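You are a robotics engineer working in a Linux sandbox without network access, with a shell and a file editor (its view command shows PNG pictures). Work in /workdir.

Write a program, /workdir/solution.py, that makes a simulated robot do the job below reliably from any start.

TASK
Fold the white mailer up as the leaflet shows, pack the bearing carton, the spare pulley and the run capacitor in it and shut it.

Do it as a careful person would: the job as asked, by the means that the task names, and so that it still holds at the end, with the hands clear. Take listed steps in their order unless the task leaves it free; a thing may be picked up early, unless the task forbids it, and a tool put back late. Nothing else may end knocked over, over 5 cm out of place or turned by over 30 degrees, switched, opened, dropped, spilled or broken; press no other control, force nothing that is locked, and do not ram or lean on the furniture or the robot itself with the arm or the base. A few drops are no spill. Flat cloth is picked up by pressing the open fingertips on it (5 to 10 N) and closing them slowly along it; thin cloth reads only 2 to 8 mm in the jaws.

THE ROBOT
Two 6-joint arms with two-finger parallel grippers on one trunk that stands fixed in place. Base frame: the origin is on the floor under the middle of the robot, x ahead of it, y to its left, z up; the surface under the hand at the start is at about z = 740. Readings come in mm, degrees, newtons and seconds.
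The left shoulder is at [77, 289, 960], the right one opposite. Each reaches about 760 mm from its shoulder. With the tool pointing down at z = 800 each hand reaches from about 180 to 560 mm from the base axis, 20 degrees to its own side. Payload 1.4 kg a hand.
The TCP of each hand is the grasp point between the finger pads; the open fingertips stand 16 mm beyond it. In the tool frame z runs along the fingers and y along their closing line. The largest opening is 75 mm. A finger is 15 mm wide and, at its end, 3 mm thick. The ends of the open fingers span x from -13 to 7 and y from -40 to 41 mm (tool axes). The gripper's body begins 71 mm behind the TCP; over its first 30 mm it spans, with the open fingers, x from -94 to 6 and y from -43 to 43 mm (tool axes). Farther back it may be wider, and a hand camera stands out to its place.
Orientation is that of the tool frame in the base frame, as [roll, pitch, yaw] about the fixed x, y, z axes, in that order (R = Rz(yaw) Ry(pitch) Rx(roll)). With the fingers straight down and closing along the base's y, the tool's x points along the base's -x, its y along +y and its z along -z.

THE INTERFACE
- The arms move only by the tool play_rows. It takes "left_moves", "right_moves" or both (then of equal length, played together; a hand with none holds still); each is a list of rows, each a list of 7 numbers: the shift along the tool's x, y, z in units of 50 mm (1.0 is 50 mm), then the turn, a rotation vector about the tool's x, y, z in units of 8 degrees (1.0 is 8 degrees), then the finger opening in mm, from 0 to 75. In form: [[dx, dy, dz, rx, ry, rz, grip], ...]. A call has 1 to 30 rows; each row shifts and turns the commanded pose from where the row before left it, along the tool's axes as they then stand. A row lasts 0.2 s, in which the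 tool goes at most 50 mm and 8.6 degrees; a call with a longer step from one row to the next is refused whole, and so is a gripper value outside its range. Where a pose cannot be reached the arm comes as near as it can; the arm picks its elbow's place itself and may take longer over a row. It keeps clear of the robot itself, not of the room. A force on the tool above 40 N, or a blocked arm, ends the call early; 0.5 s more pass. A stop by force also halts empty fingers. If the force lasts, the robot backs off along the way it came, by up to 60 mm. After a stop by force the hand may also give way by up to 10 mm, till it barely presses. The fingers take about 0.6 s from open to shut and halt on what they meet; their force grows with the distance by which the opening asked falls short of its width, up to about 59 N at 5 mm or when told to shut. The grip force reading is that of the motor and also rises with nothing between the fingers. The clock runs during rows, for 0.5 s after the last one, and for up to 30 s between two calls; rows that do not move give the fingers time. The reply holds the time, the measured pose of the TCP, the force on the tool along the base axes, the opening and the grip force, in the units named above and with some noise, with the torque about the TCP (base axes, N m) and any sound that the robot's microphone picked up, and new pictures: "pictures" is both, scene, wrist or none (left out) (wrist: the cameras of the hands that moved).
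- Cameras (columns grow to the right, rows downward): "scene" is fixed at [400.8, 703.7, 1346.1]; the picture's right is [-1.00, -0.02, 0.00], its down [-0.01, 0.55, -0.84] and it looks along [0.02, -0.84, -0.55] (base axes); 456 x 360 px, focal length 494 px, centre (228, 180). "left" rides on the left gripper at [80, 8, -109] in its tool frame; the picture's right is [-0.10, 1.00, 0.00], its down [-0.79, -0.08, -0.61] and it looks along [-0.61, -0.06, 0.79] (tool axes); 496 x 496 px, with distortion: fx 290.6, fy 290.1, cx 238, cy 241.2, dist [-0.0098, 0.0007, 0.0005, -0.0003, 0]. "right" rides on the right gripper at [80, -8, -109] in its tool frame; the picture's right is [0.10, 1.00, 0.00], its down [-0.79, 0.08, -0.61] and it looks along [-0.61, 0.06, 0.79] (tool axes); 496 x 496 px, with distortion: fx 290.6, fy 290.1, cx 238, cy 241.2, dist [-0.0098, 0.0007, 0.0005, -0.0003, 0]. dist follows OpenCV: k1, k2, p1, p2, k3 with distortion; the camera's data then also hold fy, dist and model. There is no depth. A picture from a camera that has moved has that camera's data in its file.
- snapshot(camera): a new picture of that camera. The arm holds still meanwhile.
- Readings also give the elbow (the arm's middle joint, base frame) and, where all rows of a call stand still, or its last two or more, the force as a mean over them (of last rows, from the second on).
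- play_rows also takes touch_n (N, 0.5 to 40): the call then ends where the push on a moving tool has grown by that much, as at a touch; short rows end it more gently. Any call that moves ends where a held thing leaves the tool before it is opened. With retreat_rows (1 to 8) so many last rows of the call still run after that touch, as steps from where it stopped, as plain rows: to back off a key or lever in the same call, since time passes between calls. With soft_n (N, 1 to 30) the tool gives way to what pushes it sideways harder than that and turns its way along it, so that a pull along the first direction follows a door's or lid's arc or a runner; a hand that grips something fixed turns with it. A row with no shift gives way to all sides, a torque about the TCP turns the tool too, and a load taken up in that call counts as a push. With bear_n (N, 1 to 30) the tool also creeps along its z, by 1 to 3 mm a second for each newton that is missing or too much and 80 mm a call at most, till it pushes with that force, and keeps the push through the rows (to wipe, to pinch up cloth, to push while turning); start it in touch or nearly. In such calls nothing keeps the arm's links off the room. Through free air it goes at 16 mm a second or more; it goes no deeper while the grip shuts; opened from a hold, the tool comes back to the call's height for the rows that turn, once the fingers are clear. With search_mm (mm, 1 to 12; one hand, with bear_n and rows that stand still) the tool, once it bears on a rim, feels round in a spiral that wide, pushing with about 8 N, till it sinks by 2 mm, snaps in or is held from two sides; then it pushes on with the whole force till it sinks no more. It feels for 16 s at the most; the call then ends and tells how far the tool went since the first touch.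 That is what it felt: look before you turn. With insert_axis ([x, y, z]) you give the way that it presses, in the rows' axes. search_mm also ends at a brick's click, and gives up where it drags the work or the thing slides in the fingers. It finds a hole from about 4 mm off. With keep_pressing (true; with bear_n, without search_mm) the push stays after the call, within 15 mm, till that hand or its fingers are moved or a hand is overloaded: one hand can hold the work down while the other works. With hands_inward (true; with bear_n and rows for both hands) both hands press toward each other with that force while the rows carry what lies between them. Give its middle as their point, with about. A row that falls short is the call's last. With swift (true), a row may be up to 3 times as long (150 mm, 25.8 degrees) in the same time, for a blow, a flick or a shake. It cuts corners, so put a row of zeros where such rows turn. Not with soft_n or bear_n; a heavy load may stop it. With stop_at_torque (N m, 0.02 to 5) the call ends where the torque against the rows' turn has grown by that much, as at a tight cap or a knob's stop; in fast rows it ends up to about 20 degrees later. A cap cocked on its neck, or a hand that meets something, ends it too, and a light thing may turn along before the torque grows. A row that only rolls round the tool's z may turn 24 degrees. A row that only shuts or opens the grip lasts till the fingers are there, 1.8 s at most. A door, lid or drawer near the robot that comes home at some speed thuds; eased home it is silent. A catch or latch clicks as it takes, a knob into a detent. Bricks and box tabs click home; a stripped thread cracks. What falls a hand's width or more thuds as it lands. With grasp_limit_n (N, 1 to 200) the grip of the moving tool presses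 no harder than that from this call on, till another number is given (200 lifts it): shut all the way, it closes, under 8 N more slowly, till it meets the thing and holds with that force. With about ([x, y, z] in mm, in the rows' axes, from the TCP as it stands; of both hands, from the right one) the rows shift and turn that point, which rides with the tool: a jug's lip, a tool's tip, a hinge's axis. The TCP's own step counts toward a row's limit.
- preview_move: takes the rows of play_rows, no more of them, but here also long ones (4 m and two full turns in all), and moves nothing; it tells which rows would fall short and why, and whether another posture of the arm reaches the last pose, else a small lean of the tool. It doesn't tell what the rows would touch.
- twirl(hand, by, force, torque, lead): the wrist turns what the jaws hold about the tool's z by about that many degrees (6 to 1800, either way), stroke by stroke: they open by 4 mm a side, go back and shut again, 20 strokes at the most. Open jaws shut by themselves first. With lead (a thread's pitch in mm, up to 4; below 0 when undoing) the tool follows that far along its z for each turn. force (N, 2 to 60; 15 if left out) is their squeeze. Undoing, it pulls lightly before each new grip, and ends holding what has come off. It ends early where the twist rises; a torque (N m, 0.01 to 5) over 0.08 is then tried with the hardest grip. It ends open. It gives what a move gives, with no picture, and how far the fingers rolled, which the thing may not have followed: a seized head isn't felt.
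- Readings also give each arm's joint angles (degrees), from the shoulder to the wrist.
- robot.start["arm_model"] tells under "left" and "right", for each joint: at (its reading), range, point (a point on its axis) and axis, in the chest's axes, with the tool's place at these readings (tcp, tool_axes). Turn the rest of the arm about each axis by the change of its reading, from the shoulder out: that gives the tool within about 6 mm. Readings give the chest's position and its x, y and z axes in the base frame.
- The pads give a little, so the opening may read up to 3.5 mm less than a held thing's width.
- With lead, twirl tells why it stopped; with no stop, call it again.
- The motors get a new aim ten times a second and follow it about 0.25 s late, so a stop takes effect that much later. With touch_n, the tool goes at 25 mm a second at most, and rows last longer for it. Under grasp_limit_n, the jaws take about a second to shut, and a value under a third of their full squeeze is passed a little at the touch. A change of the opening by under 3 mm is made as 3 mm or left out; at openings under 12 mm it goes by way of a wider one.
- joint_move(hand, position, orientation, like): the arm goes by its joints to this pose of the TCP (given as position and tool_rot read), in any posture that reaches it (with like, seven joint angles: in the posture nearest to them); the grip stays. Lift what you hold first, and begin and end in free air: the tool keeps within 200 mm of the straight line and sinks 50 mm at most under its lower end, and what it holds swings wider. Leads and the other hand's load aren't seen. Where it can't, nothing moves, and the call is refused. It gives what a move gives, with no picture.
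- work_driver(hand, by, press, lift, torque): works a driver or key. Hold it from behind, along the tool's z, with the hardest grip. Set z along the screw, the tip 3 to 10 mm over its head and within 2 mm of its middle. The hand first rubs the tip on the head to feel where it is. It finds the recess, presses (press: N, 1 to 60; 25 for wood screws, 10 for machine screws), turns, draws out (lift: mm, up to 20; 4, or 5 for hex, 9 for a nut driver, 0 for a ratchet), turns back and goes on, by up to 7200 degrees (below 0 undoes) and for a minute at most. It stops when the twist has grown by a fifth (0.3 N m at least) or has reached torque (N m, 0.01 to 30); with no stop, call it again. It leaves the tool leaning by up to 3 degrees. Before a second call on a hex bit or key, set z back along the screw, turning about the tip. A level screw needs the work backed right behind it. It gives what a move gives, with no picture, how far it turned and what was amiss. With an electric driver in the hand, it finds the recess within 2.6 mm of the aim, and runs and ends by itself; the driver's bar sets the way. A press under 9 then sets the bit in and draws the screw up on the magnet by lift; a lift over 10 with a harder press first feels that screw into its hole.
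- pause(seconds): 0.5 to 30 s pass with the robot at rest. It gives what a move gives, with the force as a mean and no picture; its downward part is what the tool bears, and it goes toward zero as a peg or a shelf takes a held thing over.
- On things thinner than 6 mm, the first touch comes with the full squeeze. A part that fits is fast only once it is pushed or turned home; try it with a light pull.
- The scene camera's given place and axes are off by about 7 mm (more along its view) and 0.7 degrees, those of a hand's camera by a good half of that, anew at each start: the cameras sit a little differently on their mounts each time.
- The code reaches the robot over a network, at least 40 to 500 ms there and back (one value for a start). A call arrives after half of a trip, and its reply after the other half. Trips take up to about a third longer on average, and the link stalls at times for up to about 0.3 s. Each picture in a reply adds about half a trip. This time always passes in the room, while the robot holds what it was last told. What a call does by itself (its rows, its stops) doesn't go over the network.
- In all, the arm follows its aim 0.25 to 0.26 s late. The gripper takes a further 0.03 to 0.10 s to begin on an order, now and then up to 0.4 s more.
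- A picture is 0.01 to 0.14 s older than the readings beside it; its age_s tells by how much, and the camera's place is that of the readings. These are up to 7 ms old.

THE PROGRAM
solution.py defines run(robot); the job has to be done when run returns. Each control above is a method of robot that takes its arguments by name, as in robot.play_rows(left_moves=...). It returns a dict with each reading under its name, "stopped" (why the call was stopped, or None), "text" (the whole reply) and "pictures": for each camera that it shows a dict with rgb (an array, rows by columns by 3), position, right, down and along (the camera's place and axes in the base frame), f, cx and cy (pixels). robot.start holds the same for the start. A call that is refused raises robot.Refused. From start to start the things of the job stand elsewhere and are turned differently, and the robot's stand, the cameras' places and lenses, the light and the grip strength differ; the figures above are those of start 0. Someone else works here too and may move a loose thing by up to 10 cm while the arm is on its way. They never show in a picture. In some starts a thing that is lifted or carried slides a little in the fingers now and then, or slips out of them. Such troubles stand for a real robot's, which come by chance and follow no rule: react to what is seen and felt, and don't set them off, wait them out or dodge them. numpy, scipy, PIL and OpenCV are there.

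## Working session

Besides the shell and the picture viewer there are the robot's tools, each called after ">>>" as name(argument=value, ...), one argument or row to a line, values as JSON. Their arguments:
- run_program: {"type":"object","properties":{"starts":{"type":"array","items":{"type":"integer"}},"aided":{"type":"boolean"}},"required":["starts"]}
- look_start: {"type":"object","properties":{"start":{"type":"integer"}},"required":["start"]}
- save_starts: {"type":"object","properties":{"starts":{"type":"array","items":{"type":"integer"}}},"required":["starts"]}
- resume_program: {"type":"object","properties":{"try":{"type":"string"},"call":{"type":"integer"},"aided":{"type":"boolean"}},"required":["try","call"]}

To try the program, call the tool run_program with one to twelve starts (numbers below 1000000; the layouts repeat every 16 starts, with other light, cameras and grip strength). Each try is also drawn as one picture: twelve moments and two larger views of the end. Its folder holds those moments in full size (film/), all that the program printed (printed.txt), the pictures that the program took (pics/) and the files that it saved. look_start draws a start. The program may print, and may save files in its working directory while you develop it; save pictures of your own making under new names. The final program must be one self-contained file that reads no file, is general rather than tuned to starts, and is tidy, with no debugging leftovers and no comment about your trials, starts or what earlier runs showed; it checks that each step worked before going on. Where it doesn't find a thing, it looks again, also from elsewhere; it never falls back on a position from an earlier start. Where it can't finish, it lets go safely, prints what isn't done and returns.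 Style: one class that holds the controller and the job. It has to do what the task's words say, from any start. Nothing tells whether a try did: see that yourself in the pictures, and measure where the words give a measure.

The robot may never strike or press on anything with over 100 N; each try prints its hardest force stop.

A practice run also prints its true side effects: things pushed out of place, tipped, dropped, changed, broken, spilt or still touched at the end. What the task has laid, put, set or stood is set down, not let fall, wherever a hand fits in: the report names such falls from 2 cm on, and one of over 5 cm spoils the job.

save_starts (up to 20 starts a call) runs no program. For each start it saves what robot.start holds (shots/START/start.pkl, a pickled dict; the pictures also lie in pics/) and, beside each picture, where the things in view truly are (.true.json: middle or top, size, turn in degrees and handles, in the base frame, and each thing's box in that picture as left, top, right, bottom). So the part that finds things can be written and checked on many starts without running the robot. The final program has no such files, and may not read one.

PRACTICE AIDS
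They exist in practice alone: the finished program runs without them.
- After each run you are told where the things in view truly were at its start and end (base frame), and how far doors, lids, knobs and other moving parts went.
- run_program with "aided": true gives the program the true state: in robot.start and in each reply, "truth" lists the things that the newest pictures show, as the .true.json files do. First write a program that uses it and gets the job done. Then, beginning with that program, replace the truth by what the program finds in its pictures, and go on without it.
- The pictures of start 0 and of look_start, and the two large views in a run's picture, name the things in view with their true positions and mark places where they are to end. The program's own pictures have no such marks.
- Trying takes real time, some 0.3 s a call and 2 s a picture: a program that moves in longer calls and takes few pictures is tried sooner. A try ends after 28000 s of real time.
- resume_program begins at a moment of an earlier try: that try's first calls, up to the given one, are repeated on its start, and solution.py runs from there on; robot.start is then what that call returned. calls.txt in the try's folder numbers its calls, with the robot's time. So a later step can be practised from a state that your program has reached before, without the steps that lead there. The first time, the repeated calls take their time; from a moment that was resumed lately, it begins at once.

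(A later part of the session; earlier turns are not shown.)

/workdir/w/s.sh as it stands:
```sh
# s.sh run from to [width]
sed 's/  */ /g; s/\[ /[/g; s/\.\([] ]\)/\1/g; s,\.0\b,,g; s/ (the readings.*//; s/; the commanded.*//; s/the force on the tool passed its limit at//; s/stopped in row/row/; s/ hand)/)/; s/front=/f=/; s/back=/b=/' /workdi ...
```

```bash
cd /workdir && sh w/s.sh 060_start52 230 500 170 | head -70; echo; sh w/s.sh 060_start18 440 760 170 | head -70
```

```text
# 236 l 2 [360 147 -44] f=84 b=34 lfe=-10 lbe=80 rfe=-10 rbe=80 g[2]
 DRAG 236 bearing carton [319 446] [244 491]
 plan l dragging q7 gap31 1 [50 15 15]
# 239 l 2 [360 147 -44] f=84 b=34 lfe=-10 lbe=80 rfe=-10 rbe=80 
# 247 l 3 [361 147 -44] f=84 b=34 lfe=-10 lbe=80 rfe=-10 rbe=80 
 SLIDE 247 [372 195 -76]
 plan l sliding q15 gap24 1 [0 0]
# 250 l 2 [361 147 -44] f=84 b=34 lfe=-10 lbe=80 rfe=-10 rbe=80 
# 257 l 2 [370 194 -76] f=84 b=30 lfe=-10 lbe=80 rfe=-10 rbe=80 run:2/-86 g[2]
 plan r holding_front q32 gap14 -1 [47 27]
# 261 r 2 [370 194 -76] f=84 b=30 lfe=-10 lbe=80 rfe=-10 rbe=80 bea:9/17 run:5/67 
# 267 l 2 [370 194 -76] f=86 b=30 lfe=-10 lbe=80 rfe=-10 rbe=80 bea:9/17 run:5/67 g[2]
TROUBLE 267 make the first side wall the left hand has no room 
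# 271 r 2 [368 196 -76] f=84 b=30 lfe=-10 lbe=80 rfe=-10 rbe=80 run:3/-86 
 DRAG 271 spare pulley [404 460] [419 520]
 plan l dragging q34 gap43 1 [0 22 22]
# 275 l 2 [367 196 -76] f=84 b=30 lfe=-10 lbe=80 rfe=-10 rbe=80 run:2/-17 
# 283 l 3 [367 196 -76] f=84 b=30 lfe=-10 lbe=80 rfe=-10 rbe=80 
 SLIDE 283 [372 210 -84]
 plan l sliding q29 gap24 1 [0 0]
# 286 l 2 [368 196 -76] f=84 b=30 lfe=-10 lbe=80 rfe=-10 rbe=80 run:2/-86 
# 293 l 2 [371 210 -84] f=84 b=30 lfe=-10 lbe=80 rfe=-10 rbe=80 run:4/-86 g[2]
 plan r holding_front q26 gap12 -1 [55 20]
# 297 r 2 [371 210 -84] f=84 b=30 lfe=-10 lbe=80 rfe=-10 rbe=80 
# 303 l 2 [372 211 -84] f=85 b=30 lfe=-10 lbe=80 rfe=-10 rbe=80 g[2]
 plan l sweeping q19 gap11 -1 [-91 43 -22]
# 311 r 2 [374 208 -85] f=84 b=30 lfe=91 lbe=79 rfe=-10 rbe=80 
 plan l holding_front q23 gap11 1 [55 25]
# 315 l 2 [374 208 -85] f=84 b=30 lfe=91 lbe=79 rfe=-10 rbe=80 run:7/-86 
# 321 r 2 [373 208 -85] f=86 b=30 lfe=91 lbe=79 rfe=-10 rbe=80 run:5/-89 g[2]
 plan r sweeping q25 gap12 -1 [-92 30 -12]
# 331 l 3 [366 208 -85] f=84 b=30 lfe=91 lbe=79 rfe=81 rbe=80 run:6/-83 
 plan l lifting q7 gap6 -1 [46 90 90]
# 334 l 2 [366 208 -85] f=84 b=30 lfe=91 lbe=79 rfe=81 rbe=80 run:6/-83 
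# 341 r 2 [366 211 -85] f=84 b=88 lfe=91 lbe=91 rfe=81 rbe=80 g[2]
 plan r rolling q9 gap2 -1 [33 49 47 46]
 T 350 roll [365 212 -85] b=82 lfe=91 lbe=92 rfe=90 rbe=90 ro=90 rt=8 ri=7 {'lo': 0, 'ro': 2, 'back': 0}
 T 353 roll0 [366 212 -85] b=82 lfe=91 lbe=91 rfe=102 rbe=105 ro=92 rt=45 ri=12 {'lo': 0, 'ro': 0, 'back': 0}
 T 356 roll1 [366 212 -85] b=82 lfe=91 lbe=91 rfe=101 rbe=102 ro=92 rt=77 ri=20 {'lo': 0, 'ro': 0, 'back': 0}
 T 361 roll3 [364 214 -86] f=82 b=88 lfe=91 rfe=89 rbe=89 ro=88 rt=74 ri=67 {'lo': 0, 'ro': 0, 'front': 0, 'back': 0}
TXT 364 row 2 (right): the held thing left the tool
TXT 382 row 7 (right): the arm was blocked
TROUBLE 397 make the first side wall the right flap did not roll over 
# 402 r 2 [365 207 -84] f=81 b=46 lfe=90 lbe=80 rfe=81 rbe=80 ro=13 rt=39 ri=62 !! ro:10 ri:-19 g[9, 9, 9, 9, 2]
 plan l lifting q11 gap8 -1 [46 90 90]
# 406 l 2 [365 207 -84] f=81 b=46 lfe=90 lbe=80 rfe=81 rbe=80 ro=17 rt=25 ri=72 
# 413 r 2 [364 204 -81] f=81 b=88 lfe=90 lbe=87 rfe=81 rbe=80 ro=16 rt=25 ri=74 g[2]
 plan r rolling q23 gap11 -1 [31 54 39 40]
 T 420 roll [350 207 -84] b=51 lfe=90 lbe=91 rfe=84 rbe=86 ro=67 rt=37 ri=60 {'lo': 0, 'ro': 4, 'back': 2}
 T 423 roll0 [341 223 -90] b=52 lfe=90 lbe=100 lo=6 rfe=91 rbe=108 ro=91 rt=32 ri=55 {'lo': 0, 'ro': 18, 'back': 8}
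 T 426 roll1 [340 231 -89] b=51 lfe=90 lbe=99 rfe=98 rbe=108 ro=92 rt=31 ri=53 {'lo': 0, 'ro': 4, 'back': 2}
 T 431 roll3 [339 231 -89] f=80 b=57 lfe=90 rfe=89 rbe=92 ro=88 rt=30 ri=53 {'lo': 0, 'ro': 0, 'front': 0, 'back': 0}
TROUBLE 438 make the first side wall the right flap did not roll over 
# 449 r 5 [331 279 -96] f=76 b=44 lfe=85 lbe=80 rfe=81 rbe=80 ro=52 rt=35 ri=53 TIPPED !! x:34 y:-75 yaw:15 tipped:-1 front:5 back:11 lfe:5 lbe:10 ro:-8 rt:-10 ri:-28 g[0
TROUBLE 449 make the first side wall the mailer is not recognised 
# 458 r 5 [331 279 -96] f=76 b=44 lfe=85 lbe=80 rfe=81 rbe=80 ro=52 rt=35 ri=53 TIPPED !! x:34 y:-75 yaw:15 tipped:-1 front:5 back:11 lfe:5 lbe:10 ro:-8 rt:-10 ri:-28 
TROUBLE 458 make the first side wall the mailer is not recognised 
# 467 r 5 [331 279 -96] f=76 b=44 lfe=85 lbe=80 rfe=81 rbe=80 ro=52 rt=35 ri=53 TIPPED !! x:34 y:-75 yaw:15 tipped:-1 front:5 back:11 lfe:5 lbe:10 ro:-8 rt:-10 ri:-28 
TROUBLE 467 make the first side wall the mailer is not recognised 
# 476 r 5 [331 279 -96] f=76 b=44 lfe=85 lbe=80 rfe=81 rbe=80 ro=52 rt=35 ri=53 TIPPED !! x:34 y:-75 yaw:15 tipped:-1 front:5 back:11 lfe:5 lbe:10 ro:-8 rt:-10 ri:-28 
TROUBLE 476 make the first side wall the mailer is not recognised 
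# 485 r 5 [331 279 -96] f=76 b=44 lfe=85 lbe=80 rfe=81 rbe=80 ro=52 rt=35 ri=53 TIPPED !! x:34 y:-75 yaw:15 tipped:-1 front:5 back:11 lfe:5 lbe:10 ro:-8 rt:-10 ri:-28 
TROUBLE 485 make the first side wall the mailer is not recognised 
# 494 r 5 [331 279 -96] f=76 b=44 lfe=85 lbe=80 rfe=81 rbe=80 ro=52 rt=35 ri=53 TIPPED !! x:34 y:-75 yaw:15 tipped:-1 front:5 back:11 lfe:5 lbe:10 ro:-8 rt:-10 ri:-28 
TROUBLE 494 make the first side wall the mailer is not recognised 
STUCK could not make the first side wall: the mailer is not recognised
END 495 2313s, in calls 1151s

# 442 l 2 [398 -169 -95] f=84 b=90 lfe=80 lbe=87 lo=50 lt=36 li=17 rfe=90 rbe=91 !! lbe:-7 g[2]
 plan l rolling q20 gap11 1 [31 53 42 43]
 T 449 roll [397 -170 -94] lfe=89 lbe=89 lo=86 lt=45 li=8 rfe=90 rbe=91 {'lo': 0, 'ro': 0}
 T 452 roll0 [392 -183 -91] b=84 lfe=91 lbe=91 lo=90 lt=45 li=8 rfe=90 rbe=97 {'lo': 0, 'ro': 0, 'back': 0}
 T 455 roll1 [394 -192 -92] b=85 lfe=100 lbe=107 lo=92 lt=45 li=8 rfe=90 rbe=98 {'lo': 0, 'ro': 0, 'back': 0}
 T 460 roll3 [394 -192 -92] b=90 lfe=90 lbe=90 lo=90 lt=43 li=7 rfe=90 rbe=98 {'lo': 0, 'ro': 0, 'back': 0}
TROUBLE 467 make the first side wall the left flap did not roll over 
# 476 l 4 [396 -218 -87] f=82 b=46 lfe=81 lbe=82 lo=52 lt=45 li=8 rfe=90 rbe=82 !! lt:-6 li:5 g[0]
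 SLIDE 476 [396 -165 -96]
 plan r sliding q44 gap29 -1 [0 0]
# 480 r 2 [396 -218 -87] f=82 b=46 lid=-3 lfe=81 lbe=82 lo=52 lt=45 li=8 rfe=90 rbe=82 !! lt:-6 li:5 
# 489 r 3 [398 -166 -96] f=83 b=44 lfe=81 lbe=82 lo=50 lt=45 li=8 rfe=90 rbe=82 !! lt:-6 li:5 g[2]
 plan r lifting q21 gap7 1 [47 90 90]
# 492 r 2 [398 -166 -96] f=83 b=44 lfe=81 lbe=82 lo=50 lt=39 li=12 rfe=90 rbe=82 
# 499 l 2 [398 -168 -95] f=83 b=90 lfe=81 lbe=86 lo=50 lt=39 li=12 rfe=90 rbe=91 !! lbe:-6 g[2]
 plan l rolling q24 gap12 1 [29 54 39 40]
 T 506 roll [399 -167 -95] b=84 lfe=89 lo=88 lt=45 li=8 rfe=90 rbe=91 {'lo': 0, 'ro': 0, 'back': 0}
 T 509 roll0 [388 -183 -88] b=84 lfe=96 lo=91 lt=45 li=8 rfe=90 rbe=99 {'lo': 0, 'ro': 0, 'back': 0}
 T 512 roll1 [391 -192 -90] b=84 lfe=105 lo=92 lt=45 li=8 rfe=90 rbe=101 {'lo': 0, 'ro': 0, 'back': 0}
 T 517 roll3 [393 -196 -91] b=90 lfe=85 lo=69 lt=43 li=7 lw=-11 rfe=90 rbe=101 {'lo': 0, 'ro': 0, 'back': 0}
TROUBLE 524 make the first side wall the left flap did not roll over 
# 533 l 4 [365 -213 -77] f=80 b=45 lfe=80 lbe=82 lo=52 lt=45 li=8 lw=-46 rfe=90 rbe=83 !! lt:-7 li:6 g[0]
 SLIDE 533 [396 -165 -96]
 plan r sliding q25 gap28 -1 [0 0]
# 537 r 2 [365 -213 -77] f=80 b=45 lid=-3 lfe=80 lbe=82 lo=52 lt=45 li=8 lw=-46 rfe=90 rbe=82 !! lt:-6 li:6 
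# 544 r 2 [397 -165 -96] f=82 b=44 lfe=80 lbe=82 lo=50 lt=45 li=8 lw=-45 rfe=89 rbe=82 !! lt:-7 li:5 g[2]
 plan r lifting q22 gap9 1 [48 89 90]
# 548 r 2 [397 -165 -96] f=82 b=44 lfe=80 lbe=82 lo=51 lt=39 li=14 lw=-46 rfe=89 rbe=82 
# 556 l 2 [397 -166 -95] f=82 b=90 lfe=80 lbe=87 lo=51 lt=38 li=14 lw=-45 rfe=89 rbe=90 !! lbe:-6 g[2]
 plan l rolling q27 gap11 1 [32 53 38 44]
 T 563 roll [397 -167 -95] b=84 lfe=89 lbe=89 lo=86 lt=45 li=8 rfe=89 rbe=90 {'lo': 0, 'ro': 0, 'back': 0}
 T 566 roll0 [390 -181 -90] b=84 lfe=93 lbe=95 lo=91 lt=44 li=8 rfe=89 rbe=97 {'lo': 0, 'ro': 0, 'back': 0}
 T 569 roll1 [393 -189 -91] b=85 lfe=99 lbe=110 lo=92 lt=44 li=8 rfe=89 rbe=99 {'lo': 0, 'ro': 0, 'back': 0}
 T 574 roll3 [393 -189 -91] b=91 lfe=90 lbe=90 lo=90 lt=43 li=8 rfe=89 rbe=99 {'lo': 0, 'ro': 0, 'back': 0}
TROUBLE 581 make the first side wall the left flap did not roll over 
# 590 l 4 [387 -218 -86] f=81 b=46 lfe=80 lbe=82 lo=52 lt=45 li=8 lw=-46 rfe=89 rbe=82 !! lt:-8 li:8 g[0]
 SLIDE 590 [396 -165 -96]
 plan r sliding q39 gap28 -1 [0 0]
# 594 r 2 [387 -218 -86] f=81 b=46 lfe=80 lbe=82 lo=52 lt=45 li=8 lw=-45 rfe=89 rbe=82 !! lt:-8 li:8 
# 601 r 2 [398 -166 -95] f=83 b=44 lfe=81 lbe=82 lo=50 lt=45 li=8 lw=-45 rfe=89 rbe=82 !! lt:-9 li:7 g[2]
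 plan r lifting q23 gap8 1 [47 90 90]
# 605 r 2 [397 -166 -95] f=83 b=44 lfe=80 lbe=82 lo=51 lt=38 li=17 lw=-45 rfe=89 rbe=82 
# 613 l 2 [398 -168 -95] f=83 b=90 lfe=81 lbe=87 lo=50 lt=37 li=16 lw=-45 rfe=89 rbe=91 !! lbe:-6 run:5/-15 g[2]
 plan l rolling q26 gap11 1 [31 54 38 44]
 T 620 roll [397 -168 -95] b=84 lfe=89 lbe=89 lo=86 lt=45 li=8 rfe=89 rbe=91 {'lo': 0, 'ro': 0, 'back': 0}
 T 623 roll0 [392 -181 -91] b=84 lfe=94 lbe=96 lo=91 lt=45 li=8 rfe=89 rbe=97 {'lo': 0, 'ro': 0, 'back': 0}
 T 626 roll1 [395 -189 -92] b=84 lfe=102 lbe=112 lo=92 lt=45 li=8 rfe=89 rbe=98 {'lo': 0, 'ro': 0, 'back': 0}
 T 631 roll3 [394 -190 -92] b=91 lfe=90 lbe=90 lo=90 lt=43 li=7 rfe=89 rbe=99 {'lo': 0, 'ro': 0, 'back': 0}
TROUBLE 638 make the first side wall the left flap did not roll over 
# 647 l 4 [388 -230 -83] f=81 b=45 lfe=80 lbe=82 lo=52 lt=45 li=8 lw=-46 rfe=89 rbe=82 !! lt:-6 li:6 g[0]
 SLIDE 647 [396 -165 -96]
 plan r sliding q38 gap28 -1 [0 0]
# 651 r 2 [388 -230 -83] f=81 b=45 lid=-3 lfe=80 lbe=82 lo=52 lt=45 li=8 lw=-45 rfe=89 rbe=82 !! lt:-6 li:6 
# 660 r 3 [397 -166 -96] f=83 b=43 lfe=81 lbe=82 lo=50 lt=45 li=8 lw=-46 rfe=89 rbe=82 !! lt:-6 li:5 g[2]
 plan r lifting q20 gap8 1 [47 90 90]
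# 664 r 2 [397 -166 -96] f=83 b=43 lfe=80 lbe=82 lo=50 lt=39 li=13 lw=-46 rfe=89 rbe=82 
# 671 l 2 [397 -168 -96] f=83 b=90 lfe=81 lbe=87 lo=50 lt=39 li=13 lw=-46 rfe=89 rbe=90 !! lbe:-6 g[2]
 plan l rolling q30 gap11 1 [32 52 38 46]
 T 678 roll [397 -168 -96] lfe=89 lbe=89 lo=86 lt=45 li=8 lw=-46 rfe=89 rbe=90 {'lo': 0, 'ro': 0}
 T 681 roll0 [391 -181 -92] b=84 lfe=96 lbe=99 lo=91 lt=45 li=8 rfe=89 rbe=96 {'lo': 0, 'ro': 0, 'back': 0}
 T 684 roll1 [394 -189 -93] b=84 lfe=103 lbe=115 lo=92 lt=45 li=8 rfe=89 rbe=98 {'lo': 0, 'ro': 0, 'back': 0}
 T 689 roll3 [393 -189 -92] b=90 lfe=90 lbe=90 lo=90 lt=43 li=7 rfe=89 rbe=98 {'lo': 0, 'ro': 0, 'back': 0}
TROUBLE 696 make the first side wall the left flap did not roll over 
# 705 l 4 [390 -237 -86] f=81 b=46 lfe=80 lbe=82 lo=52 lt=45 li=8 lw=-46 rfe=89 rbe=82 !! lt:-6 li:5 g[0]
 SLIDE 705 [396 -165 -96]
 plan r sliding q40 gap28 -1 [0 0]
# 709 r 2 [391 -237 -86] f=81 b=46 lid=-3 lfe=80 lbe=82 lo=52 lt=45 li=8 lw=-46 rfe=89 rbe=82 !! lt:-6 li:5 
# 716 r 2 [397 -167 -96] f=83 b=44 lid=-3 lfe=81 lbe=82 lo=50 lt=45 li=8 lw=-45 rfe=89 rbe=82 !! lt:-6 li:5 g[2]
 plan r lifting q23 gap8 1 [48 90 90]
# 720 r 2 [398 -167 -96] f=83 b=44 lfe=80 lbe=82 lo=51 lt=40 li=14 lw=-45 rfe=89 rbe=82 
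```

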